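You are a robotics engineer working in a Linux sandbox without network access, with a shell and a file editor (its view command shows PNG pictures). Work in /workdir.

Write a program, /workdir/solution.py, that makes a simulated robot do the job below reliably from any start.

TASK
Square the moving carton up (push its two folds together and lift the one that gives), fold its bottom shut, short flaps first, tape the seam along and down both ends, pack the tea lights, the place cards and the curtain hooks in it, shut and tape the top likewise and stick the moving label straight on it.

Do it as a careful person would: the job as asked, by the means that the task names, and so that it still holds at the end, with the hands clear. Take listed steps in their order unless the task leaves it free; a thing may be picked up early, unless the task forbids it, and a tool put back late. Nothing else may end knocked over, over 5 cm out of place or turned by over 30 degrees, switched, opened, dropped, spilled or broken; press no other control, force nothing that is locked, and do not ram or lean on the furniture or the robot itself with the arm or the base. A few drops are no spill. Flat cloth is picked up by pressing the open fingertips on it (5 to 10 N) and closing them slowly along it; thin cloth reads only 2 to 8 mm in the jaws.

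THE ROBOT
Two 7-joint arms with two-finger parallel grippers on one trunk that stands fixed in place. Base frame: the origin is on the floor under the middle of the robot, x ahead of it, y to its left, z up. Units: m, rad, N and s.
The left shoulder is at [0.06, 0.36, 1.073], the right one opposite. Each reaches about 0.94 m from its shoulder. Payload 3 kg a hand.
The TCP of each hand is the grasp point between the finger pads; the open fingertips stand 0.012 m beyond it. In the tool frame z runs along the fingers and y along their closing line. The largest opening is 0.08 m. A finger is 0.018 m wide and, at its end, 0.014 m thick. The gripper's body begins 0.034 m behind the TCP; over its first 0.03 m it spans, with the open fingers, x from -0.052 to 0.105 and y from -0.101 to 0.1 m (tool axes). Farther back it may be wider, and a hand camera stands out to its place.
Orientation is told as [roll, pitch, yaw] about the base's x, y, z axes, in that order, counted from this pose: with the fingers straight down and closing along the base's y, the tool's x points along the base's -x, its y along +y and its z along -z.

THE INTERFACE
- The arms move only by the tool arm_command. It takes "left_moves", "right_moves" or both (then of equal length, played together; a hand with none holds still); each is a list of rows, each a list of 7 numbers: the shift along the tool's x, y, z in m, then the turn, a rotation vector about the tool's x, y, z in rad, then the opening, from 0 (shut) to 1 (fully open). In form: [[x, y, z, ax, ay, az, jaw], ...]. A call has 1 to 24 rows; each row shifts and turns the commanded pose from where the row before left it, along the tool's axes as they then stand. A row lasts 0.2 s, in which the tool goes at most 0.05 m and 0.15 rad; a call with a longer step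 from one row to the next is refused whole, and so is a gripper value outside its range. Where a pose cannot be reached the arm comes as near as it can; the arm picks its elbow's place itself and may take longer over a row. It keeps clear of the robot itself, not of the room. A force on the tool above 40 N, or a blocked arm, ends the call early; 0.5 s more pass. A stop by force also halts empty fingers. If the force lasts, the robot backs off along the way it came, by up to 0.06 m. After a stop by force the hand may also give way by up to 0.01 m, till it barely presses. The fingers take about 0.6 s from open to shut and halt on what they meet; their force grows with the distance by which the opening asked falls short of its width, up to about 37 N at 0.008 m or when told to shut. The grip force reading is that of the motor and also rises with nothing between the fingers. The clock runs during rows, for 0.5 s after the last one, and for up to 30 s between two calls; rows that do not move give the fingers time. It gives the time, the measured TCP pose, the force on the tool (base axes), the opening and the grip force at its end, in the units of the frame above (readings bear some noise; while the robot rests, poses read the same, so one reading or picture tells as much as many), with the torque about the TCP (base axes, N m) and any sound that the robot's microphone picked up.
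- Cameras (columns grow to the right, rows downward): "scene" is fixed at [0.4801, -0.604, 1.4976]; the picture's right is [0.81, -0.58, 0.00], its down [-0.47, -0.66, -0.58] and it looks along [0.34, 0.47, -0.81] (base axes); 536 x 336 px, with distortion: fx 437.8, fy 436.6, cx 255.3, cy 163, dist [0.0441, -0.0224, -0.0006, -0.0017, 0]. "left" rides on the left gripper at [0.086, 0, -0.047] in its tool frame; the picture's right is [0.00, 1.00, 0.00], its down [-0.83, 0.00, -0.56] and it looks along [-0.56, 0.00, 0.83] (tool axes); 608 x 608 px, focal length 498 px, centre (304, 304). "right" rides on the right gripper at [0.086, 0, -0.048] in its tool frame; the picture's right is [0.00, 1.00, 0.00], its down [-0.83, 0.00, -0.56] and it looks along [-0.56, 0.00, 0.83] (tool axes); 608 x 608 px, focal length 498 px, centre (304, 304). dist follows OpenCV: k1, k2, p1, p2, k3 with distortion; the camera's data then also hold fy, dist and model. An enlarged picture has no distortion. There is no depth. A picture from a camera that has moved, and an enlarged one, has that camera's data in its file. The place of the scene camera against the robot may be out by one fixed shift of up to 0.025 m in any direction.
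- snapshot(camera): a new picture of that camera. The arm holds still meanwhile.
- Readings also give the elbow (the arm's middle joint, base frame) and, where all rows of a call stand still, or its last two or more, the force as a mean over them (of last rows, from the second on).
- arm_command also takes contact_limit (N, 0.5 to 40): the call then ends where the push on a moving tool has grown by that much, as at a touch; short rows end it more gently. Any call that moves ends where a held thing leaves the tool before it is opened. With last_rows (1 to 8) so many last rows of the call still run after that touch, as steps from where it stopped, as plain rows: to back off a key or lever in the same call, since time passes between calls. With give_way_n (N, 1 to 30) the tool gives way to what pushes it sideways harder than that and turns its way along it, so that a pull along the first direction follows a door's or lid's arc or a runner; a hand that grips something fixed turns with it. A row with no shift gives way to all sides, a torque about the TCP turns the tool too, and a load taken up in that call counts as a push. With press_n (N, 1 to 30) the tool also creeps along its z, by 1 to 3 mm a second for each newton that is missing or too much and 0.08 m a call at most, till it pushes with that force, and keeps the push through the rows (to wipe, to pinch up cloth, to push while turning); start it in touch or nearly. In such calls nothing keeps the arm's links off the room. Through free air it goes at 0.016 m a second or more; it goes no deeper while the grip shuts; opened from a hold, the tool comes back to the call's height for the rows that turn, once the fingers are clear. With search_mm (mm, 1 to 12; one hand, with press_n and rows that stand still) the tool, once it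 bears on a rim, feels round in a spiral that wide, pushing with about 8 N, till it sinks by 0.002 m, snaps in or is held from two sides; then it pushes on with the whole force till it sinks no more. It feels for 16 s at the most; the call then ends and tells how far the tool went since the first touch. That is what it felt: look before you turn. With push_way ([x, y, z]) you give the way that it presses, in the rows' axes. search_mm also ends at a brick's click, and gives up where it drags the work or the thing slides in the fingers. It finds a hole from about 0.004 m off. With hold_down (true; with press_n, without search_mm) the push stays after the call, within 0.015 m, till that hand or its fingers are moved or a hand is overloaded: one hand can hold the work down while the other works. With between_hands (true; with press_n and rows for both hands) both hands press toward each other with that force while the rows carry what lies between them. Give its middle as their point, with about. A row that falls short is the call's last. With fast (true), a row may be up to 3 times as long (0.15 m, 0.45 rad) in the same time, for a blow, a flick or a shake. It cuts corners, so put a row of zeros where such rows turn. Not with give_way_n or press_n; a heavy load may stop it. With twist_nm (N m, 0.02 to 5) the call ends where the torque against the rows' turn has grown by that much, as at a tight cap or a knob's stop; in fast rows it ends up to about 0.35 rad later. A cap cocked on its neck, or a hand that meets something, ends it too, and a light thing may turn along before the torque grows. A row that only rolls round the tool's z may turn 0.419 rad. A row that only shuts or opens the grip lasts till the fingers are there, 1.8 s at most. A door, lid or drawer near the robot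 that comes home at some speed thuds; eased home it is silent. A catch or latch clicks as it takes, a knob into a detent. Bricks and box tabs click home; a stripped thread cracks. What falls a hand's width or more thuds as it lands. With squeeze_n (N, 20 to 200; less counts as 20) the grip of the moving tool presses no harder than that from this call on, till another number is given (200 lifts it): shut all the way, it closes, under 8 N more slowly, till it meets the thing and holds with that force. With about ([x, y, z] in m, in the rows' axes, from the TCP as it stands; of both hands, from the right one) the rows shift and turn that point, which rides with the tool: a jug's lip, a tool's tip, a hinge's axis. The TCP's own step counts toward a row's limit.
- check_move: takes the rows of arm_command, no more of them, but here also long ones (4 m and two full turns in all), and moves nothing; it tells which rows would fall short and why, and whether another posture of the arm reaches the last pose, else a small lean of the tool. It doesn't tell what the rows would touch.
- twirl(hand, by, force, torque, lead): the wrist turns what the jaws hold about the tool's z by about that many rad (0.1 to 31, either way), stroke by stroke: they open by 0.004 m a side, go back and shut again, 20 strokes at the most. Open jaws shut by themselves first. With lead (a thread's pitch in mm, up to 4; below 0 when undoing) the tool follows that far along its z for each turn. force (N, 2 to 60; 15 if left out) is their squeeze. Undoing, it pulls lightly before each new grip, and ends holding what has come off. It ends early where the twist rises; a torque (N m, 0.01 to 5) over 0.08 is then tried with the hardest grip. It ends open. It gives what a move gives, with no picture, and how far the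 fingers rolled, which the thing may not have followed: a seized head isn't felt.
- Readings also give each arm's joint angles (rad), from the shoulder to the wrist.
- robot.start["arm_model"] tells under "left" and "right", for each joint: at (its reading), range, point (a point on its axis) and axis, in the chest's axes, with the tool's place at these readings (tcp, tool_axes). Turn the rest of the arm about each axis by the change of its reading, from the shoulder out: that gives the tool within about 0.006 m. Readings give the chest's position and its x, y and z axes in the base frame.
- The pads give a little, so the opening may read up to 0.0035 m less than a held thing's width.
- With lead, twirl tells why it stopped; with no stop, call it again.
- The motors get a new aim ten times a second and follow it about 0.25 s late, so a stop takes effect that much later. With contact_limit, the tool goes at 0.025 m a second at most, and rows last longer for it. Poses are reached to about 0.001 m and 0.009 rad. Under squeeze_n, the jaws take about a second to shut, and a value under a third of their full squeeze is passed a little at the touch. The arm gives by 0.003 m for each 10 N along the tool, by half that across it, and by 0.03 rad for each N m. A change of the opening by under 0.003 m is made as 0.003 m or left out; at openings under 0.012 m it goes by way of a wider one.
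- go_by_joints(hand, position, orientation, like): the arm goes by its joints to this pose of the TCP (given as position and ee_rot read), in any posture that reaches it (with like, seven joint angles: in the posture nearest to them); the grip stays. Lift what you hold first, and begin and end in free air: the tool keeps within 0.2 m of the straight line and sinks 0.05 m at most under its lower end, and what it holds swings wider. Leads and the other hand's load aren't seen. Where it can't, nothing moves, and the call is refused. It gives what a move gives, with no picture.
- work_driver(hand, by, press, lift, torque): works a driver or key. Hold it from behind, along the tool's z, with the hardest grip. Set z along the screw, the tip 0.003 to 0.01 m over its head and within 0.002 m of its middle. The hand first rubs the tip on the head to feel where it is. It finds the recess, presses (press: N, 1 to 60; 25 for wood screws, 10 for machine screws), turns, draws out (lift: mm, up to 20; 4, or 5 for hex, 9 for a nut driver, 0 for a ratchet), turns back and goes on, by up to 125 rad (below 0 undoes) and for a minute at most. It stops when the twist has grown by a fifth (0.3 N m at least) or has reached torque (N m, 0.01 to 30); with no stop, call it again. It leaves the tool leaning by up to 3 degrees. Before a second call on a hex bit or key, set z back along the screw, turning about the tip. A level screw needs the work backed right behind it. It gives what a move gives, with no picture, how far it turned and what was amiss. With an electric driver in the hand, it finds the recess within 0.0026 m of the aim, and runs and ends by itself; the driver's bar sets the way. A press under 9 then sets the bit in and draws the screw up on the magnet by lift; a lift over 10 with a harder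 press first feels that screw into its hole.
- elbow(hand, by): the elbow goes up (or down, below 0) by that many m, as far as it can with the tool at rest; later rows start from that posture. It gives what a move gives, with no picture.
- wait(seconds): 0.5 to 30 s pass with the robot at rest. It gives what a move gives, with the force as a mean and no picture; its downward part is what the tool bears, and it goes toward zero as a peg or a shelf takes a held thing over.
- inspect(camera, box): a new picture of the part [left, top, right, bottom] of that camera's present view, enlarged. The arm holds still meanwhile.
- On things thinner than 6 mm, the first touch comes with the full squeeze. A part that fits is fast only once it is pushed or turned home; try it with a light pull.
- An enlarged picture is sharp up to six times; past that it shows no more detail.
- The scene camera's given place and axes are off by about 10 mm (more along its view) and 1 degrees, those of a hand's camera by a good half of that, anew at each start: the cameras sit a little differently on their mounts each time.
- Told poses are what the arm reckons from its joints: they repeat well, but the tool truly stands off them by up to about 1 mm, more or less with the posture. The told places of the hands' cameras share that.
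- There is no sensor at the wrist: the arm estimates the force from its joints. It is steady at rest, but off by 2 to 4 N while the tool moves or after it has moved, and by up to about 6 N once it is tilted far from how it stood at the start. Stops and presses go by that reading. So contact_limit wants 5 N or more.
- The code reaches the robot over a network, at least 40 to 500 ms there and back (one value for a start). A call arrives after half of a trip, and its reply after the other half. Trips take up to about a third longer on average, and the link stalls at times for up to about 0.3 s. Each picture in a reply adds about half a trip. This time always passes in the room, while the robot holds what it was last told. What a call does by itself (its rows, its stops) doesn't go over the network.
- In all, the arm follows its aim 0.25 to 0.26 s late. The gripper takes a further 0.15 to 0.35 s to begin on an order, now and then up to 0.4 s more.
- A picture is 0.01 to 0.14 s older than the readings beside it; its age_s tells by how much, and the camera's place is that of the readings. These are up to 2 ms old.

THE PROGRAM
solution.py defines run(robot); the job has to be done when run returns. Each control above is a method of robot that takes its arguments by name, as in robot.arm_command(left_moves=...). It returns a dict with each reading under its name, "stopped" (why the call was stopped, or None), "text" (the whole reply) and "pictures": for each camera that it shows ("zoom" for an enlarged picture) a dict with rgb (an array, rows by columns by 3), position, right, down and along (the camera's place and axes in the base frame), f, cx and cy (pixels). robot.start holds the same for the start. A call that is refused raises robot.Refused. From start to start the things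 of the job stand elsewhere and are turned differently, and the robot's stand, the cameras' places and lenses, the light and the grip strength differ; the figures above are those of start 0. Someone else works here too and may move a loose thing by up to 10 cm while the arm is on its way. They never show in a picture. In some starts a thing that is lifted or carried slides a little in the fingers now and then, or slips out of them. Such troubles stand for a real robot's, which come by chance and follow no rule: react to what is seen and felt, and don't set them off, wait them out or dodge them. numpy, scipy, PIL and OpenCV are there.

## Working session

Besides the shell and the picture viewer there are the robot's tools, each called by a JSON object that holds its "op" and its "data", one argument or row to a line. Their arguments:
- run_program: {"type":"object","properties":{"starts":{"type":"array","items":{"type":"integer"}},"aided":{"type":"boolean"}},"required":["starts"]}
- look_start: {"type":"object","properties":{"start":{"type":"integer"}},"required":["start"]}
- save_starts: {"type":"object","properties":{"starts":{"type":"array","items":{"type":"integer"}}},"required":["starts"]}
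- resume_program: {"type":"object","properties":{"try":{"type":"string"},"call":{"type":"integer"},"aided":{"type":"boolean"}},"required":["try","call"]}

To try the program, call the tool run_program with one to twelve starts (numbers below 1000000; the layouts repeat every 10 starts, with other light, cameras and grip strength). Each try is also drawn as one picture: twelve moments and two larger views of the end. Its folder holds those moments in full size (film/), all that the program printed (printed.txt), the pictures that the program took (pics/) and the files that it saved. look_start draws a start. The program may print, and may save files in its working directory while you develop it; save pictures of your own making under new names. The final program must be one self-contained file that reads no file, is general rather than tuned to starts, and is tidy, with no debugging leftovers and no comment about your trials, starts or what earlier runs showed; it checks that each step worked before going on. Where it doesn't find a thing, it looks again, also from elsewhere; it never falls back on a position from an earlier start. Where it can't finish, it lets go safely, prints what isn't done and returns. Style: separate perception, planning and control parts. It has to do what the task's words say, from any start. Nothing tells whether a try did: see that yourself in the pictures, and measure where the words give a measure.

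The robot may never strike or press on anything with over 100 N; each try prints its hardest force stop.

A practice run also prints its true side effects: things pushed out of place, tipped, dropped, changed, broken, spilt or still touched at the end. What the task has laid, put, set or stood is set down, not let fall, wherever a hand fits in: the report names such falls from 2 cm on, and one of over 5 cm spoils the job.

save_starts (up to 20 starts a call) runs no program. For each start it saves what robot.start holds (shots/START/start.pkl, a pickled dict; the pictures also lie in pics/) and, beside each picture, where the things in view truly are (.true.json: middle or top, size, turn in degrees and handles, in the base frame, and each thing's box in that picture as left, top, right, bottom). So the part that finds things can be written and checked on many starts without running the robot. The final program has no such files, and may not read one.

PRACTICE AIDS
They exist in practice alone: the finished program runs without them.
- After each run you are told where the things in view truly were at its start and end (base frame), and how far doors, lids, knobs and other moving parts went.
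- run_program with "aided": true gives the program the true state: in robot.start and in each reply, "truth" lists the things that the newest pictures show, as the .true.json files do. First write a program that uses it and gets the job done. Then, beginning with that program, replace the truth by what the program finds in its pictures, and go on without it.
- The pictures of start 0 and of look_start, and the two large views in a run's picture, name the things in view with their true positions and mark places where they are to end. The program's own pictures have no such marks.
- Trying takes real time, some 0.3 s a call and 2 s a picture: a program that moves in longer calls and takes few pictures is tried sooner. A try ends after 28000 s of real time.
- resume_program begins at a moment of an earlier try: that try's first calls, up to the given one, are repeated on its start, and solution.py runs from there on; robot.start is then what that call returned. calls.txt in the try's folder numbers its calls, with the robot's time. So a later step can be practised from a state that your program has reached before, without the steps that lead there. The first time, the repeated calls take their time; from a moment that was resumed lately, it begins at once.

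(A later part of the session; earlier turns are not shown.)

```bash
cd /workdir; ls dev dev/src; wc -l dev/src/*; cat dev/src/2_planning.py
```

```text
dev:
aid.py
base0.py
build.py
cal
cf.py
e1.py
e2.py
e3.py
e4.py
ed.py
edge.py
fin.py
gunlog.py
hard1.pkl
hard2.pkl
ik.py
kin.py
lay.py
lib1.py
lib2.py
lint.py
mont.py
off.py
old_views.py
one.py
packcases1.pkl
packcases2.pkl
rec.py
scn.py
show.py
src
src_080
src_085
src_092
src_096
src_097
src_102
sv.py
t1.py
t10.py
t11.py
t12.py
t13.py
t14.py
t15.py
t16.py
t17.py
t18.py
t19.py
t2.py
t20.py
t21.py
t22.py
t23.py
t24.py
t25.py
t26.py
t27.py
t28.py
t29.py
t3.py
t30.py
t31.py
t32.py
t33.py
t34.py
t35.py
t36.py
t37.py
t38.py
t39.py
t4.py
t40.py
t41.py
t42.py
t43.py
t44.py
t45.py
t46.py
t47.py
t48.py
t49.py
t5.py
t50.py
t6.py
t7.py
t8.py
t9.py
tilt.py
two.py
util.py
x1.py
x2.py
x3.py
x4.py
x5.py
x6.py
x7.py
x8.py

dev/src:
0a_geometry.py
0b_models.py
1a_views.py
1b_finders.py
2_planning.py
3_control.py
4_job.py
   143 dev/src/0a_geometry.py
   130 dev/src/0b_models.py
   265 dev/src/1a_views.py
   279 dev/src/1b_finders.py
   460 dev/src/2_planning.py
   165 dev/src/3_control.py
   638 dev/src/4_job.py
  2080 total
# ---------------------------------------------------------------------------
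# Planning
# ---------------------------------------------------------------------------

TABLE_BOX = box_from(np.eye(4), (0, 2), (-1, 1), (0, TABLE))


def down(camera_side):
    """The tool with its fingertips at the origin, pointing down."""
    return pointing(-Z, camera_side) @ shift(z=-TIP)


def fingertips(face, x, y, height, lean=0.0, camera_side=Y):
    """The fingertips at a point over a face, the wrist leaning toward the face's +y."""
    return face @ shift(x, y, height) @ rx(-lean) @ down(camera_side)


def raised(pose, height):
    return shift(z=height) @ pose


def viewpoint(target, azimuth, pitch, distance):
    """The tool pose from which the hand's camera looks at a target."""
    camera = frame(target) @ rz(azimuth) @ ry(pitch) @ shift(-distance) @ ry(90) @ rz(90)
    return camera @ inv(CAMERA)


def reach_margin(hand, pose):
    """By how much the arm could stretch further at a pose."""
    wrist = apply(pose, (0, 0, -0.21)) - SHOULDER[hand]
    along = wrist @ pose[:3, 2]
    return 0.719 - np.hypot(along, norm(wrist - along * pose[:3, 2]) - 0.088)


def vantage(hand, target, azimuth, pitch):
    """A viewpoint on the hand's own side, drawn back as far as the arm needs."""
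    poses = [viewpoint(target, -azimuth * SIDE[hand], pitch, distance) for distance in span(0.5, 0.7, 0.02)]
    return max(poses, key=lambda pose: min(reach_margin(hand, pose), 0.04))


def points_down(pose):
    return pose[2, 2] < -0.7


def wrist_angle(hand, pose):
    """How far the arm must turn a hand that points down; the two arms mirror each other."""
    back = SHOULDER[hand] - place(pose)
    return (SIDE[hand] * (heading(pose) - np.degrees(np.arctan2(back[1], back[0]))) + 195) % 360 - 195


def wrist_can_turn(hand, pose):
    return -172 < wrist_angle(hand, pose) < 150


def turning_way(hand, start, goal):
    """Waypoints for a hand that points down, turning the way that its last joint allows."""
    turn = wrap(heading(goal) - heading(start))
    turn += 360 * round((SIDE[hand] * (wrist_angle(hand, goal) - wrist_angle(hand, start)) - turn) / 360)
    unturned = goal.copy()
    unturned[:3, :3] = rz(-turn)[:3, :3] @ goal[:3, :3]
    way = [between(start, unturned, share) for share in (1 / 3, 2 / 3)]
    return [frame(place(pose), rz(turn * share)[:3, :3] @ pose[:3, :3]) for pose, share in zip(way, (1 / 3, 2 / 3))] + [goal]


def skin(boxes, step=0.012):
    """Points on the surfaces of boxes."""
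    points = []
    for box in boxes:
        half = np.array(box.size) / 2
        grid = np.stack(np.meshgrid(*(span(-h, h, step) for h in half)), axis=-1).reshape(-1, 3)
        points.append(apply(box.pose, grid[(np.abs(grid) > half - 1e-6).any(axis=1)]))
    return np.vstack(points)


def clearance(points, obstacles):
    middle = points.mean(axis=0)
    radius = norm(points - middle, axis=1).max()
    near = [box for box in obstacles if box.distance(middle) < radius + 0.05]
    return min([0.05] + [box.distance(points).min() for box in near])


def best_of(candidates, cost, margins):
    """The candidate whose cost plus shortfall of margins is least; margins come cheapest first."""
    best, least = None, np.inf
    for candidate in sorted(candidates, key=cost):
        total = cost(candidate)
        if total >= least:
            break
        for margin in margins(candidate):
            total += 1000 * min(margin, 0) ** 2 - min(margin, 0)
            if total >= least:
                break
        else:
            best, least = candidate, total
    return best


HAND = skin(hand_boxes(np.eye(4), 0.048))
SHEET = skin([box_from(np.eye(4), (-STANDING, STANDING), (-FLAT_WIDTH / 2, FLAT_WIDTH / 2), (0.004, 0.004))])
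FOOTPRINT = skin([box_from(np.eye(4), (-0.185, 0.185), (-0.085, 0.085), (0.004, 0.004)),
                  box_from(np.eye(4), (-0.15, 0.15), (-0.14, 0.14), (0.004, 0.004))], 0.02)


# -- squaring up

SQUEEZED, PINCHED, FIRM, RELEASED = 0.364, 0.347, 0.009, 0.273
OVERFOLD, ROLLING_HEIGHT = 135, 0.245

# Arguments of rocking_grip: the folds are pushed well past square, since the carton springs back.
OPENING_STATIONS = ((45, 0, 9, 15, 0.012), (50, 0.5, 15, 25, 0.01), (55, 1, 28, 35, 0.009),
                    (66, 1, 40, 45, 0.008, -0.008), (85, 1, 50, 50, 0.003, -0.02), (95, 1, 60, 60, 0.002, -0.02),
                    (105, 1, 88, 88, 0.002, -0.02, 0.004), (105, 1, 88, 88, 0.002, -0.02, 0.009),
                    (120, 1, 88, 88, 0.002, -0.02, 0.009), (OVERFOLD, 1, 88, 88, 0, -0.02, 0.009),
                    (OVERFOLD, 1, 88, 88, FIRM, -0.02, 0.009))


def fold_grip(middle, length, rise, left_lean, right_lean, roll=0.0):
    """Both hands, each with an edge of its fingertips on one of the carton's two folds."""
    half = np.array([0, cos(rise), -sin(rise)]) * length / 2
    return {'left': middle @ ry(roll) @ frame(half) @ rx(-left_lean) @ down(Y) @ shift(FINGER),
            'right': middle @ frame(-half) @ ry(0.69 * roll) @ rx(right_lean) @ down(Y) @ shift(-FINGER)}


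def flat_grip(flat, width, lift=0.0, height=0.0):
    """The hands at the folds of the flat carton, the right one lifted."""
    left, right = 0.0036 + height, 0.0078 + height + lift
    rise = np.degrees(np.arctan2(right - left, width))
    return fold_grip(flat @ shift(z=(left + right) / 2), np.hypot(width, right - left), rise, 9, 12)


def diagonal(corner):
    """The distance between the two folds at this angle between the walls."""
    return np.hypot(LENGTH + WIDTH * cos(corner), WIDTH * sin(corner))


def rocking_grip(flat, corner, share, left_lean, right_lean, squeeze, aside=0.0, height=0.0):
    """The hands at the folds of the opening carton, which rocks over its lowest corner.

    The share tells how far the line between the folds has come level.
    """
    foot = np.array([0, PINCHED / 2 - LENGTH + aside, 0.0036 + 0.002 * share + height])
    tilt = share * np.degrees(np.arcsin(WIDTH * sin(corner) / diagonal(corner)))
    left = foot + LENGTH * np.array([0, cos(tilt), sin(tilt)])
    right = foot + WIDTH * np.array([0, -cos(corner - tilt), sin(corner - tilt)])
    rise = np.degrees(np.arcsin((right[2] - left[2]) / diagonal(corner)))
    return fold_grip(flat @ frame((left + right) / 2), diagonal(corner) - squeeze, rise, left_lean, right_lean)


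def level_grip(spot, height, length, roll=90):
    """Both hands level at the folds; at a roll of 90 degrees the carton stands on its flaps."""
    return fold_grip(spot @ shift(z=height), length, 0, 88, 88, roll)


def flat_margins(flat, scene):
    """How well the hands can open the flat carton where it lies, the gun being out of the way."""
    obstacles = scene.obstacles(without='gun')
    grips = [flat_grip(flat, width) for width in (FLAT_WIDTH + 0.011, PINCHED)]
    inside = flat[0, 3] - scene.table_edge
    yield min(inside - 0.035, 0.15 * (inside - 0.06))
    yield 0.001 * (8 - heading(flat))  # turned farther, it brings the left wrist close to its limits
    yield from (0.1 * (grips[0][side][0, 3] - scene.table_edge - 0.05) for side in HANDS)
    yield from (reach_margin(side, grips[1][side]) - 0.018 for side in HANDS)
    yield reach_margin('right', rocking_grip(flat, *OPENING_STATIONS[6])['right']) - 0.012
    yield clearance(apply(flat, SHEET), obstacles) - 0.012
    yield from (clearance(apply(grip[side], HAND), obstacles) - 0.016 for grip in grips for side in HANDS)


def plan_flat_place(flat, scene):
    """Where near its present place the flat carton can be opened; it turns only as it travels."""
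    def moved(change):
        return shift(*change[:2]) @ flat @ rz(change[2])

    changes = [change for change in itertools.product(span(-0.18, 0.06, 0.01), span(-0.1, 0.14, 0.01), span(-25, 25, 5))
               if 0.003 * abs(change[2]) <= np.hypot(*change[:2])]
    return moved(best_of(changes, lambda change: 0.03 * np.hypot(*change[:2]) + 2e-4 * abs(change[2]),
                         lambda change: flat_margins(moved(change), scene)))


def plan_standing_spot(work, scene):
    """Where the carton is set down with both hands level at its folds."""
    obstacles = scene.obstacles(without='gun')

    def spot(change):
        return shift(*change[:2]) @ frame(place(work)) @ rz(change[2])

    def margins(change):
        grips = [level_grip(spot(change), STANDING, length) for length in (diagonal(OVERFOLD), RELEASED + 0.01)]
        yield spot(change)[0, 3] - scene.table_edge - 0.07
        yield from (reach_margin(side, grip[side]) - 0.015 for side in HANDS for grip in grips)
        yield clearance(apply(spot(change), FOOTPRINT), obstacles) - 0.015
        yield from (clearance(apply(grip[side], HAND), obstacles) - 0.025 for side in HANDS for grip in grips)

    changes = itertools.product(span(-0.04, 0.04, 0.02), span(-0.16, 0.1, 0.01), span(-10, 20, 5))
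    return spot(best_of(changes, lambda c: 0.02 * np.hypot(*c[:2]) + 1e-4 * abs(c[2]), margins))


def plan_gun_place(scene, flats, spot, work):
    """Where the gun leaves room for the carton and for the right hand beside it."""
    grips = [flat_grip(flats[-1], FLAT_WIDTH + 0.02), level_grip(spot, STANDING, RELEASED + 0.01),
             *(wall_grip(work, roll, 0, 0.03, True) for roll in (90, 135, 180))]
    points = np.vstack([apply(spot, FOOTPRINT), *(apply(flat, SHEET) for flat in flats),
                        *(apply(grip['right'], HAND) for grip in grips)])

    def margins(change):
        gun = shift(*change) @ scene.gun
        yield apply(gun, (*ROLL_CENTRE, 0))[0] - scene.table_edge - 0.12
        yield from (reach_margin('right', raised(gun @ GUN_GRIP, height)) - 0.025 for height in (0, 0.2))
        yield clearance(points, gun_boxes(gun)) - 0.018

    changes = itertools.product(span(-0.06, 0, 0.02), span(-0.18, 0, 0.01))
    return shift(*best_of(changes, lambda change: 0.02 * np.hypot(*change), margins)) @ scene.gun


# -- flaps

def crease_path(carton, flap):
    """Shut fingertips that ride on a short flap's free edge and fold it in; they also pin the carton."""
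    hinge = carton.wall(flap)[0] @ shift(z=SHORT_HINGE)
    axes = frame(axes=carton.pose[:3, :3]) @ rx(25) @ down(Y)

    def at(angle, radius=FLAP - 0.0045):
        return frame(apply(hinge, (0, radius * sin(angle), radius * cos(angle) + 0.004 * sin(angle) + 0.004))) @ axes

    arc = [at(angle) for angle in span(carton.upper[flap], 100, 5)]
    above = raised(arc[0], carton.face[2, 3] + 0.15 - arc[0][2, 3])
    return [above, raised(arc[0], 0.012)], arc


def short_flap_hold(face, height=-0.001):
    """The open right hand on the free edges of both short flaps."""
    return fingertips(face, 0, -0.004, height, -27)


def long_flap_push(face, hand, angle):
    """A nearly level hand on the outside of the long flap on its side."""
    radius = np.interp(angle, (0, 45, 60, 75), (0.074, 0.055, 0.052, 0.048))
    across = WIDTH / 2 + 0.001 - radius * sin(angle) + 0.002 * cos(angle)
    height = 0.002 + radius * cos(angle) + 0.010 * sin(angle)
    return fingertips(face, 0, SIDE[hand] * across, height, SIDE[hand] * np.interp(angle, (60, 88), (80, 70)))


def long_flap_press(face, angle, off=0.0):
    """The left hand's fingertips flat on the outside of the left long flap."""
    lean = max(90 - angle, 15)
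    off += PLY / 2 + FINGER * sin(lean + angle - 90)
    return fingertips(face, -0.045, WIDTH / 2 - 0.062 * sin(angle) + off * cos(angle),
                      LONG_HINGE - FACE + 0.062 * cos(angle) + off * sin(angle), lean)


def beside_long_flap(face, hand):
    """The way of a hand from above to the outside of its long flap."""
    upright = long_flap_push(face, hand, 0)
    return [shift(0, SIDE[hand] * 0.05, 0.12) @ upright, shift(y=SIDE[hand] * 0.05) @ upright]


def long_flap_hold(face, angle, extra=0.0):
    """The left hand and its jaw across the seam at the near end, a finger on each long flap."""
    pose = face @ shift(-0.075, 0, 0.008 + 0.067 * cos(angle) + extra) @ ry(-25) @ down(-X)
    return pose, min(1.0, (WIDTH + 0.002 - 0.134 * sin(angle)) / OPENING)


def side_hold(face, height):
    """The left hand on the left long flap, beside the path of the tape gun."""
    return fingertips(face, -0.02, 0.06, height + 0.003, 23)


def splay_grip(face, across, height):
    return {hand: fingertips(face, -0.015, SIDE[hand] * across, height, SIDE[hand] * 20, SIDE[hand] * Y)
            for hand in HANDS}


# -- taping

# Grips on the gun's handle, the first being that for taping.
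GUN_GRIPS = [shift(*GRIP_SPOT) @ shift(y=-back) @ rx(lean) @ pointing(-Z, -Y) @ rz(turn)
             for back in (0, 0.025) for lean in (12, 0) for turn in (0, 180)]
GUN_GRIP = GUN_GRIPS[0]

# Grips on the tail of a gun that lies upside down.
TAIL_GRIPS = [shift(GRIP_SPOT[0], HANDLE[1][0] + 0.018) @ pointing(Z, side * Y) for side in (1, -1)]
HANGING = 0.33


def laying_over(gun, grip):
    """The way of a hand from which the gun hangs by its tail: it swings through and comes to lie on its other side."""
    def tail(ahead, height, lean):
        return gun @ shift(0, ahead, height) @ frame(place(grip)) @ rx(lean) @ frame(axes=grip[:3, :3]) @ ry(180)

    swing = [tail(0.08, HANGING, 0), tail(0.08, HANGING, -35), tail(0.2, HANGING, 35)]
    return swing, [tail(0.2 * (1 - cos(share)), HANGING * sin(share), 35 * sin(share)) for share in span(90, 0, 10)]


def can_take_gun(gun, grip, obstacles=()):
    """Whether the right hand gets at the gun with a grip, and can lift it."""
    poses = [raised(gun @ grip, height) for height in span(0, 0.2, 0.05)]
    return (wrist_can_turn('right', poses[0]) and min(reach_margin('right', pose) for pose in poses) > 0.008
            and min(clearance(apply(pose, HAND), [*obstacles, *gun_boxes(gun)]) for pose in poses) > 0.004)


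def gun_at(face, x, height, slant):
    """The gun over the seam, its roller at (x, height), the handle slanting up toward the robot."""
    return face @ shift(x, 0, height) @ ry(slant) @ frame(axes=np.column_stack([-Z, X, -Y]))


END = (LENGTH + PLY) / 2 + ROLLER_RADIUS
TOP = CLOSED - FACE + ROLLER_RADIUS
LEG = -0.048
UPRIGHT, LOW = 87.5, 28

# Stations of the roller: x, height and slant. Where they lie in the carton, the give of arm and grip presses the tape on.
# The gun pries weak jaws open, which calls for two more figures: a twist of the hand against it, and a rise.
TAPE_APPROACH = (END + 0.012, 0.04, UPRIGHT), (END + 0.008, LEG, UPRIGHT)
TAPE_START = (END - 0.014, LEG, UPRIGHT), (END - 0.014, LEG, UPRIGHT, 10, 0.003), (END - 0.014, LEG, UPRIGHT, 20, 0.006), (END - 0.014, LEG, UPRIGHT, 24, 0.007)
TAPE_FAR_END = [(END - 0.016, LEG / 2, UPRIGHT, 28, 0.008)], [(END - 0.018, 0, UPRIGHT, 32, 0.008)]
TAPE_FAR_EDGE = ((END - 0.018, 0, UPRIGHT), (END - 0.022, TOP - 0.005, UPRIGHT, 0, 0.005),
                 (END - 0.04, TOP - 0.008, UPRIGHT, 0, 0.005), (0.045, TOP - 0.008, 84, 0, 0.002))
TAPE_SEAM = [(-0.005, TOP - 0.008, 82, 0, 0.002)], [(-0.055, TOP - 0.008, 82, 0, 0.002)], [(-0.11, TOP - 0.008, 80, 0, 0.002)]
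TAPE_NEAR_EDGE = (-END - 0.004, TOP - 0.006, 70, 0, 0.002), (-END - 0.004, TOP - 0.012, 52), (-END - 0.004, -0.008, 34)
TAPE_NEAR_END = (-END + 0.011, -0.008, LOW), (-END + 0.011, -0.008, LOW, -10), (-END + 0.012, -0.03, LOW, -13)
TAPE_STOP = [(-END + 0.013, -0.045, LOW, -15)]
TAPE_PARTING = (-END + 0.011, -0.045, LOW), (-END - 0.012, LEG, 35), (-END - 0.028, LEG + 0.01, 40), (-END - 0.028, 0.08, 40)


def weakness(grip_force):
    return np.interp(grip_force, (20, 36), (1, 0))


# -- turning over

def rolled(ground, roll, clear=0.0):
    """The carton rolled away from the robot over a place; at roll 0 its open flaps are down."""
    height = (LENGTH + PLY) / 2 * sin(roll) + max(STANDING * cos(roll), -CLOSED * cos(roll))
    return ground @ shift(z=height + clear) @ ry(roll)


def wall_grip(ground, roll, clear, gap, second=False):
    """Both hands level against the long walls, for the first or the second quarter turn."""
    spot = apply(rolled(ground, roll, clear), (-0.05, 0, -0.036 if second else 0.022))
    spin = roll - (180 if second else 45)
    lean = 13 * cos(spin)
    across = (WIDTH + PLY) / 2 + gap + FINGER * abs(sin(lean))
    return {hand: frame(spot, ground[:3, :3]) @ ry(spin) @ shift(y=side * across) @ rx(side * lean)
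            @ pointing(-side * Y, Z) @ shift(z=-TIP) for hand, side in SIDE.items()}


# -- packing and labelling

PACK_LEAN, PACK_DEPTH = 15, 0.014

# The hands, turns, leans, tilts and offsets to choose from for a grasp.
STOWING_GRASPS = ['right'], (0, 180), [PACK_LEAN], [0], (0, -0.012, 0.012)
ALL_GRASPS = HANDS, (0, 180), (-35, -25, -15, 0, 15, 25, 35), span(-21, 21, 7), span(-0.022, 0.022, 0.011)
LABEL_LAYING = (0.006, 0.085), (-0.02, 0.064), (-0.033, 0.032), (-0.038, 0.02)


def in_carton(face, x, height, tilt=0.0, y=0.0):
    """The right hand inside the carton, the fingertips this far over its floor."""
    return face @ shift(x, y, height - FACE - SHORT_HINGE + PLY / 2) @ ry(tilt) @ rx(PACK_LEAN) @ down(Y)


def stow_path(carton, size, under=None):
    """The way of a held pack into the carton: to the near end, or onto a pile of some height in the middle."""
    rest = size[2] - PACK_DEPTH
    if under is None:
        stations = [(0, 0.093, 0), (-0.02, 0.063, 15), (-0.045, 0.048, 32), (-0.047, rest + 0.008, 32)]
    else:
        stations = [(0.002, 0.1, 0), (0.002, under + rest, 0)]
    hand, walls = skin(hand_boxes(np.eye(4), 0.06)), carton.boxes()[:8]
    y = max(span(-0.02, 0.01, 0.002),
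            key=lambda y: min(0.008, clearance(apply(in_carton(carton.face, *stations[-1], y), hand), walls[2:4] + walls[6:]))
            - 0.01 * abs(y))
    return [in_carton(carton.face, *station, y) for station in [(0, 0.22, 0), *stations]]


def pack_grasp(pack, turn, lean, tilt=0.0, offset=0.0):
    """A grasp across a pack's width, the wrist leaning away from the camera."""
    top = pack.pose @ rz(turn) @ shift(offset, 0, pack.size[2] / 2 - PACK_DEPTH)
    return top @ rx(tilt) @ ry(-lean) @ down(X)


def plan_grasp(choices, pack, obstacles, room=0.003):
    """The hand and the pose for the plainest grasp of a pack that is within reach and has room, or None."""
    points = skin(hand_boxes(np.eye(4), pack.size[1] + 0.02))

    def margins(choice):
        hand, pose = choice[0], pack_grasp(pack, *choice[1:])
        yield 0 if wrist_can_turn(hand, pose) else -1
        yield min(reach_margin(hand, pose), reach_margin(hand, raised(pose, 0.18))) - 0.015
        for height in span(0, 0.12, 0.03):
            yield clearance(apply(raised(pose, height), points), obstacles + [TABLE_BOX]) - 0.008

    def cost(choice):
        hand, turn, lean, tilt, offset = choice
        return (1e-3 * (hand == 'right') + 1e-6 * abs(wrap(heading(pack.pose) + turn - 90))
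                + 2e-5 * abs(lean) + 1e-5 * tilt ** 2 + 0.03 * abs(offset))

    best = best_of(itertools.product(*choices), cost, margins)
    return (best[0], pack_grasp(pack, *best[1:])) if min(margins(best)) + 0.008 > room else None


def plan_relay(hand, pack, grasp, board, obstacles):
    """A free place on the board where a pack can be put so that the right hand gets at it."""
    held = inv(pack.pose) @ grasp
    points = skin(hand_boxes(np.eye(4), pack.size[1] + 0.02))

    def placed(spot):
        pose = board.pose @ shift(spot[0], spot[1], (BOARD_SIZE[2] + pack.size[2]) / 2) @ rz(spot[2])
        return Box(pose, pack.size)

    def margins(spot):
        box = placed(spot)
        grasps = (hand, box.pose @ held), ('right', pack_grasp(box, 0 if spot[2] > 0 else 180, PACK_LEAN))
        yield from (0 if wrist_can_turn(*grasp) else -1 for grasp in grasps)
        yield from (reach_margin(side, raised(pose, height)) - 0.022 for side, pose in grasps for height in (0, 0.18))
        yield clearance(skin([box]), obstacles) - 0.015
        for (_, pose), height in itertools.product(grasps, span(0, 0.12, 0.04)):
            yield clearance(apply(raised(pose, height), points), obstacles) - 0.014

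    spots = itertools.product(span(-0.145, -0.025, 0.01), span(-0.095, 0.045, 0.01), (90, -90, 60, -120))
    return placed(best_of(spots, lambda spot: 0.005 * (spot[0] + spot[1] + 1) + 2e-4 * (abs(spot[2]) != 90), margins))


def label_grip(surface, x, height, lean=40):
    """The left hand at the near end of a label, one finger over it and one under it."""
    return surface @ shift(x, 0, height) @ ry(-lean) @ down(Y)


def label_dab(surface, x, height):
    """The right hand's fingertips across a label."""
    return surface @ shift(x, 0, height + 0.003) @ rz(15) @ ry(17) @ down(X)


def plan_work_place(scene):
    """The place on the table where both arms can do every step on the carton."""
    obstacles, hand = scene.obstacles(without='gun'), skin(hand_boxes(np.eye(4), 0.04))
    body = skin([box_from(np.eye(4), (-0.13, 0.13), (-0.085, 0.085), (0.0, 0.05))], 0.02)
    bottom, top = (shift(z=height + FACE) for height in (STANDING, CLOSED))
    grips = [wall_grip(np.eye(4), roll, 0, 0.012, second) for roll, second in
             ((0, False), (90, False), (90, True), (135, True), (180, True))]
    poses = {'left': [long_flap_hold(top, 90)[0], side_hold(top, 0), long_flap_press(top, 90), splay_grip(top, 0.055, 0.06)['left'],
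                      label_grip(top @ shift(y=0.04), 0.006, 0.09), *(grip['left'] for grip in grips)],
             'right': [gun_at(top, END + 0.012, LEG, UPRIGHT) @ GUN_GRIP, in_carton(top, -0.047, 0.037, 32),
                       gun_at(bottom, END + 0.012, 0.04, UPRIGHT) @ GUN_GRIP]}

    def ground(spot):
        return shift(*spot[:2], TABLE) @ rz(spot[2])

    def margins(spot):
        yield spot[0] - 0.085 - scene.table_edge
        reaches = [reach_margin(side, ground(spot) @ pose) for side in HANDS for pose in poses[side]]
        yield from (min(reach - 0.018, 0.25 * (reach - 0.045)) for reach in reaches)
        yield 2 * (clearance(apply(ground(spot), body), obstacles) - 0.045)
        for grip in grips[2:]:
            yield from (2 * (clearance(apply(ground(spot) @ grip[side], hand), obstacles) - 0.01) for side in HANDS)

    spots = itertools.product(span(0.62, 0.74, 0.01), span(-0.4, -0.1, 0.01), span(-15, 10, 2.5))
    return ground(best_of(spots, lambda spot: 0.01 * np.hypot(spot[0] - 0.67, spot[1] + 0.22) + 2e-5 * abs(spot[2]),
                          margins))
```

View /workdir/v/a.png

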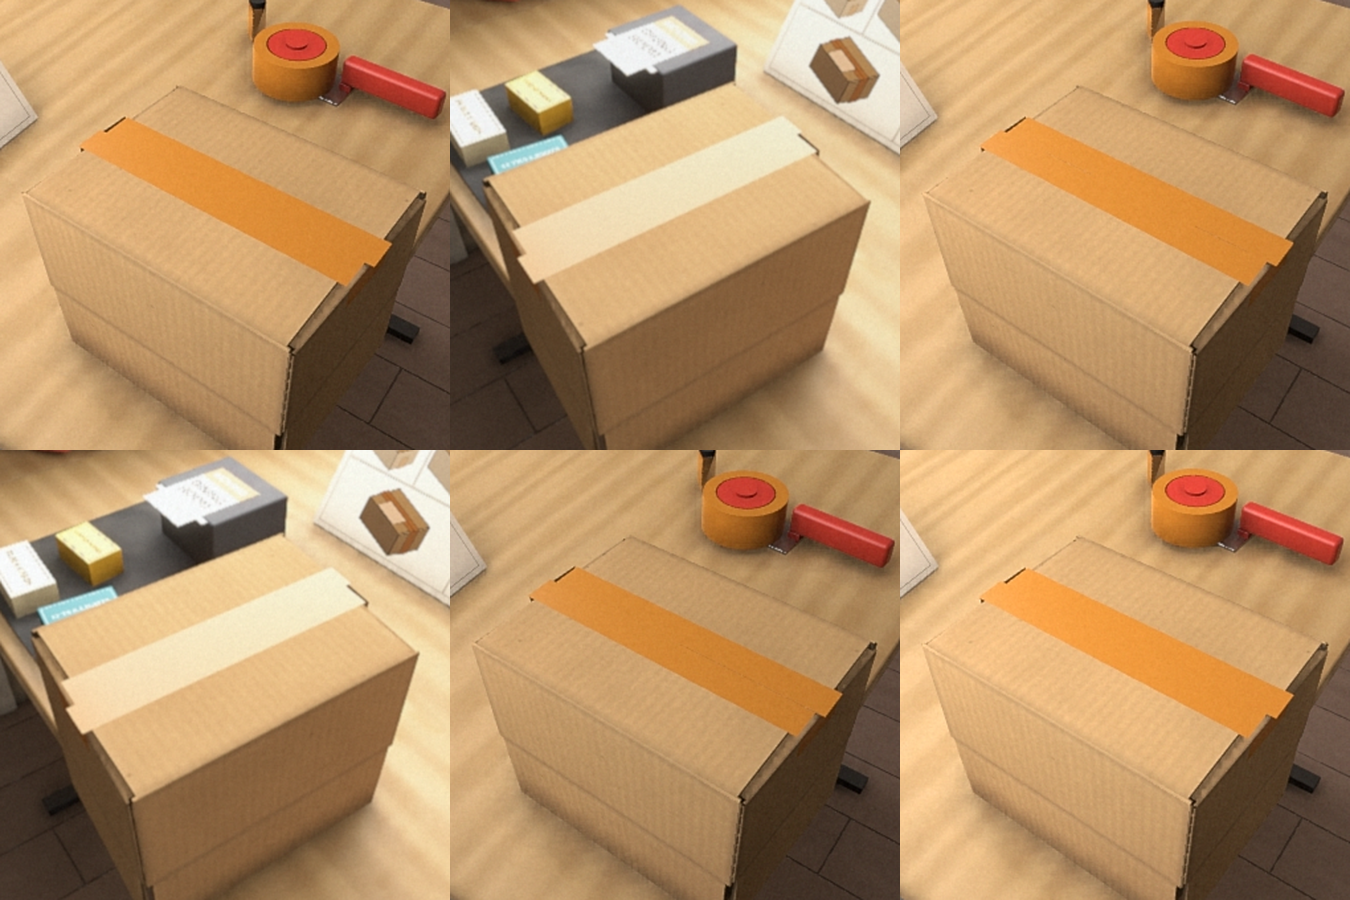

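```bash
cd /workdir; cat dev/src/3_control.py; cat dev/src/0b_models.py | sed -n 1,130p
```

```text
# ---------------------------------------------------------------------------
# Control
# ---------------------------------------------------------------------------

class OutOfReach(Trouble):
    """The robot refused a move."""


class Slipped(Trouble):
    """A held thing left the fingers."""


class Arms:
    """Moves the hands along waypoints and tells when they do not get there."""

    ZERO_AXES = np.diag([-1.0, 1.0, -1.0])
    ROWS_PER_CALL = 24

    def __init__(self, robot):
        self.robot = robot
        self.reply = robot.start
        self.posture = {hand: list(robot.start[hand + '_joint angles']) for hand in HANDS}
        self.aim = {hand: self.pose(hand) for hand in HANDS}
        self.jaw = {hand: min(1.0, self.gap(hand) / OPENING) for hand in HANDS}
        self.adrift = set()
        self.heard = ''

    def pose(self, hand):
        turn = Rotation.from_euler('xyz', self.reply[hand + '_ee_rot']).as_matrix()
        return frame(self.reply[hand + '_position'], turn @ self.ZERO_AXES)

    def gap(self, hand):
        return self.reply[hand + '_finger_gap']

    def grip_force(self, hand):
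        return self.reply[hand + '_grasp_force']

    def force(self, hand):
        return np.array(self.reply[hand + '_force'], float)

    def _order(self, control, **arguments):
        """Give the robot an order and tell why it was stopped, if it was."""
        try:
            self.reply = control(**arguments)
        except self.robot.Refused as refusal:
            raise OutOfReach(f'the robot refused: {refusal}') from refusal
        self.heard += ' '.join(line for line in self.reply['text'].splitlines() if 'heard' in line)
        return self.reply['stopped']

    def listen(self):
        """The sounds since the last call of this method."""
        heard, self.heard = self.heard, ''
        return heard

    def _stations(self, paths, speed, turn_speed):
        """For each hand its pose and its jaw, at first and after each row; the hands keep in step."""
        stations = {hand: [(self.aim[hand], self.jaw[hand])] for hand in paths}
        for index in range(max(map(len, paths.values()))):
            legs = {}
            for hand, path in paths.items():
                (start, jaw), goal = stations[hand][-1], path[min(index, len(path) - 1)]
                legs[hand] = (start, jaw), goal if isinstance(goal, tuple) else (goal, jaw)
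            count = max(np.divide(apart(start, goal), (speed, turn_speed)).max() for (start, _), (goal, _) in legs.values())
            for hand, ((start, first_jaw), (goal, jaw)) in legs.items():
                stations[hand] += [(between(start, goal, share), first_jaw + share * (jaw - first_jaw))
                                   for share in span(0, max(count, 1), 1)[1:] / max(count, 1)]
        return stations

    def _play(self, stations, options):
        """Lead the hands through their stations in one call, and tell why it was stopped, if it was."""
        rows = {hand + '_moves': [np.r_[place(inv(start) @ goal), turn_between(start, goal), np.clip(jaw, 0, 1)].tolist()
                                  for (start, _), (goal, jaw) in itertools.pairwise(way)] for hand, way in stations.items()}
        stopped = self._order(self.robot.arm_command, **rows, **options)
        for hand, way in stations.items():
            self.aim[hand], self.jaw[hand] = way[-1]
        return stopped

    def move(self, left=None, right=None, speed=0.045, turn_speed=8.0, hold=0, jaws=None, slack=0.005, **options):
        """Follow waypoints, each a pose or (pose, jaw); the speeds are per row.

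        With a contact_limit it returns whether a touch ended the move. Any other stop raises Trouble,
        and so does a hand that strays on the way or, unless the slack is None, falls short at the end.
        """
        paths = {hand: path if isinstance(path, list) else [path]
                 for hand, path in zip(HANDS, (left, right)) if path is not None}
        for hand, jaw in (jaws or {}).items():
            self.jaw[hand] = jaw
            paths.setdefault(hand, [self.aim[hand]])
        stations = {hand: way + way[-1:] * hold for hand, way in self._stations(paths, speed, turn_speed).items()}
        count = max(map(len, stations.values())) - 1
        for rows in np.array_split(np.arange(count), -(-count // self.ROWS_PER_CALL)):
            if rows[0]:
                self._require_arrival(paths, 0.03)
            stopped = self._play({hand: way[rows[0]:rows[-1] + 2] for hand, way in stations.items()}, options)
            if stopped:
                self._settle(HANDS)
                if 'contact_limit' in options and 'as much as was asked' in stopped:
                    return True
                raise (Slipped if 'left the tool' in stopped else Trouble)(f'the arm stopped: {stopped}')
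        if 'press_n' in options:
            self._settle(paths)
        elif slack:
            self.aim.update({hand: self.pose(hand) for hand in self.adrift & paths.keys()})
            self.adrift -= paths.keys()
            self._require_arrival(paths, slack)
        return False

    def _require_arrival(self, hands, slack):
        for hand in hands:
            distance, angle = apart(self.pose(hand), self.aim[hand])
            load = norm(self.force(hand))
            if distance > slack + 0.0008 * load or angle > 600 * slack + 0.4 * load:
                self._settle(hands)
                raise Trouble(f'the {hand} hand fell short by {distance:.3f} m and {angle:.0f} degrees')

    def together(self, grips, **options):
        """Move both hands through waypoints that give a pose for each."""
        self.move(*([grip[hand] for grip in grips] for hand in HANDS), **options)

    def lower(self, **goals):
        """Go the last bit toward a thing, where nothing should be in the way."""
        if self.move(**goals, speed=0.005, contact_limit=8):
            raise Trouble('something is in the way of the hand')

    def require_squeeze(self, least):
        """Make sure that the hands press on something between them."""
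        across = unit(place(self.pose('left')) - place(self.pose('right')))
        if (self.force('left') - self.force('right')) @ across / 2 < least:
            raise Trouble('the hands do not have the carton between them')

    def _settle(self, hands):
        """Go on from where the hands stand; since a load shifts them, do so once more after the next move."""
        for hand in hands:
            self.aim[hand] = self.pose(hand)
            self.adrift.add(hand)

    def trim(self):
        """With both hands at rest in free air, take up what they stand off their aims."""
        self.aim = {hand: self.pose(hand) for hand in HANDS}

    def grip(self, hand, jaw):
        """Open or shut the fingers and tell the gap that they come to."""
        self.move(jaws={hand: jaw}, hold=3)
        return self.gap(hand)

    def swing(self, hand, pose):
        """Go to a pose in free air by the joints, in the arm's usual posture."""
        if np.allclose(pose, self.aim[hand]):
            return
        angles = Rotation.from_matrix(pose[:3, :3] @ self.ZERO_AXES).as_euler('xyz')
        stopped = self._order(self.robot.go_by_joints, hand=hand, position=place(pose).tolist(),
                              orientation=angles.tolist(), like=self.posture[hand])
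        if stopped:
            self._settle([hand])
            raise Trouble(f'the arm stopped: {stopped}')
        self.aim[hand] = pose
        self.adrift.discard(hand)

    def wait(self, seconds):
        self._order(self.robot.wait, seconds=seconds)

    def picture(self, hand):
        return self.robot.snapshot(camera=hand)['pictures'][hand]


# ---------------------------------------------------------------------------
# What the things and the hands measure
# ---------------------------------------------------------------------------

TABLE = 0.74
BOARD_SIZE = (0.35, 0.26, 0.009)
BOARD_TOP = TABLE + BOARD_SIZE[2]
PACK_SIZES = {'tea lights': (0.082, 0.042, 0.042), 'place cards': (0.095, 0.052, 0.030),
              'curtain hooks': (0.075, 0.045, 0.034)}
PACK_COLOURS = {'tea lights': 'teal', 'place cards': 'white', 'curtain hooks': 'yellow'}
LABEL_SIZE = (0.114, 0.076)
LABEL_HEIGHT = 0.824

# The carton: between the middles of its walls, and from the middle of a wall to its hinges.
LENGTH, WIDTH, FLAP, PLY = 0.223, 0.164, 0.080, 0.0035
LONG_HINGE, SHORT_HINGE, FACE = 0.051, 0.047, 0.049
STANDING, CLOSED = LONG_HINGE + FLAP, LONG_HINGE + PLY / 2
FLAT_WIDTH = 0.383
FLAPS = NEAR, FAR, LEFT, RIGHT = range(4)

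# The tape gun, from the middle of its roller; it lies on its side, the handle toward -y.
ROLLER_RADIUS, ROLL_RADIUS, ROLL_CENTRE = 0.012, 0.0545, (-0.0605, -0.106)
HANDLE = (-0.045, -0.023), (-0.295, -0.166), (-0.017, 0.017)
PLATE = (-0.076, -0.076), (-0.076, -0.182), (-0.019, -0.182), (-0.008, -0.048), (0.003, -0.003), (-0.007, 0.003)
GRIP_SPOT, GUN_HEIGHT = (-0.034, -0.18), TABLE + 0.029
HUB = shift(*ROLL_CENTRE)

OPENING, TIP, FINGER = 0.08, 0.012, 0.009
SHOULDER = {hand: np.array([0.06, 0.36 * SIDE[hand], 1.073]) for hand in HANDS}
CAMERA = shift(0.086, 0, -0.047) @ ry(-34.26) @ rz(90)


def hand_boxes(pose, gap, fingers=True):
    parts = [((-0.024, 0.024), (-0.101, 0.101), (-0.105, -0.034)),
             ((-0.052, 0.0), (-0.018, 0.018), (-0.080, -0.042)),
             ((0.0, 0.112), (-0.018, 0.018), (-0.080, -0.047)),
             ((-0.047, 0.047), (-0.047, 0.047), (-0.300, -0.105))]
    for side in (1, -1) if fingers else ():
        parts.append(((-FINGER, FINGER), (side * gap / 2, side * (gap / 2 + 0.014)), (-0.008, TIP)))
        parts.append(((-0.011, 0.011), (side * gap / 2, side * (gap / 2 + 0.024)), (-0.034, -0.008)))
    return [box_from(pose, *part) for part in parts]


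def gun_boxes(pose):
    """Boxes that cover the handle, the roll and the head."""
    hub = pose @ HUB
    roll = [box_from(hub @ rz(turn), (-0.052, 0.052), (-0.0215, 0.0215), (-0.029, 0.024))
            for turn in (0, 45, 90, 135)]
    return [box_from(pose, *HANDLE), box_from(pose, (-0.05, 0.012), (-0.06, 0.012), (-0.029, 0.026)),
            Box(hub, (0.028, 0.028, 0.058)), *roll]


def feeder_box(label):
    return box_from(label, (-0.034, 0.086), (-0.060, 0.060), (BOARD_TOP - LABEL_HEIGHT, 0))


def label_box(label):
    return Box(label, (*LABEL_SIZE, 0.0004))


@dataclass(frozen=True)
class Carton:
    """The opened carton: x runs along its seam and z toward the flaps called upper."""

    pose: np.ndarray
    corner: float = 90.0
    upper: tuple = (0.0, 0.0, 0.0, 0.0)
    lower: tuple = (0.0, 0.0, 0.0, 0.0)

    @property
    def face(self):
        """The middle of the plane in which the upper flaps are hinged."""
        return self.pose @ shift(z=FACE)

    @property
    def loose_flaps(self):
        """The upper flaps that are neither pressed flat nor caught under a long one."""
        free = FLAPS if max(self.upper[LEFT:]) < 25 else (LEFT, RIGHT)
        return [flap for flap in free if self.upper[flap] < 89]

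    @property
    def top(self):
        """The middle of the outside of the shut upper flaps."""
        return self.pose @ shift(z=CLOSED)

    def folded(self, angles):
        return replace(self, upper=tuple(angles.get(flap, old) for flap, old in enumerate(self.upper)))

    def wall(self, flap):
        """A wall's middle, with x along it and y inward, and its length."""
        if flap in (NEAR, FAR):
            side = 1 if flap == FAR else -1
            return self.pose @ shift(side * LENGTH / 2) @ rz(self.corner + 90 - 90 * side), WIDTH
        side = 1 if flap == LEFT else -1
        middle = side * WIDTH / 2 * np.array([cos(self.corner), sin(self.corner)])
        return self.pose @ shift(*middle) @ rz(90 + 90 * side), LENGTH

    def flap_box(self, flap, end=1):
        wall, length = self.wall(flap)
        hinge = SHORT_HINGE if flap in (NEAR, FAR) else LONG_HINGE
        angle = (self.upper if end > 0 else self.lower)[flap]
        half = length / 2 - (0.0055 if flap in (NEAR, FAR) else 0.0015)
        return box_from(wall @ shift(z=end * hinge) @ rx(-end * angle),
                        (-half, half), (-PLY / 2, PLY / 2), (0, end * FLAP))

    def boxes(self):
        walls = []
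        for flap in FLAPS:
            wall, length = self.wall(flap)
            height = 2 * (SHORT_HINGE if flap in (NEAR, FAR) else LONG_HINGE)
            walls.append(Box(wall, (length + (-PLY if flap in (NEAR, FAR) else PLY), PLY, height)))
        return walls + [self.flap_box(flap, end) for end in (1, -1) for flap in FLAPS]


@dataclass
class Scene:
    """What lies on the table besides the carton."""

    table_edge: float
    board: Box
    label: np.ndarray
    gun: np.ndarray
    packs: dict

    def obstacles(self, without=None):
        packs = [box for name, box in self.packs.items() if name != without]
        gun = [] if without == 'gun' else gun_boxes(self.gun)
        return [self.board, feeder_box(self.label), label_box(self.label), *gun, *packs]
```

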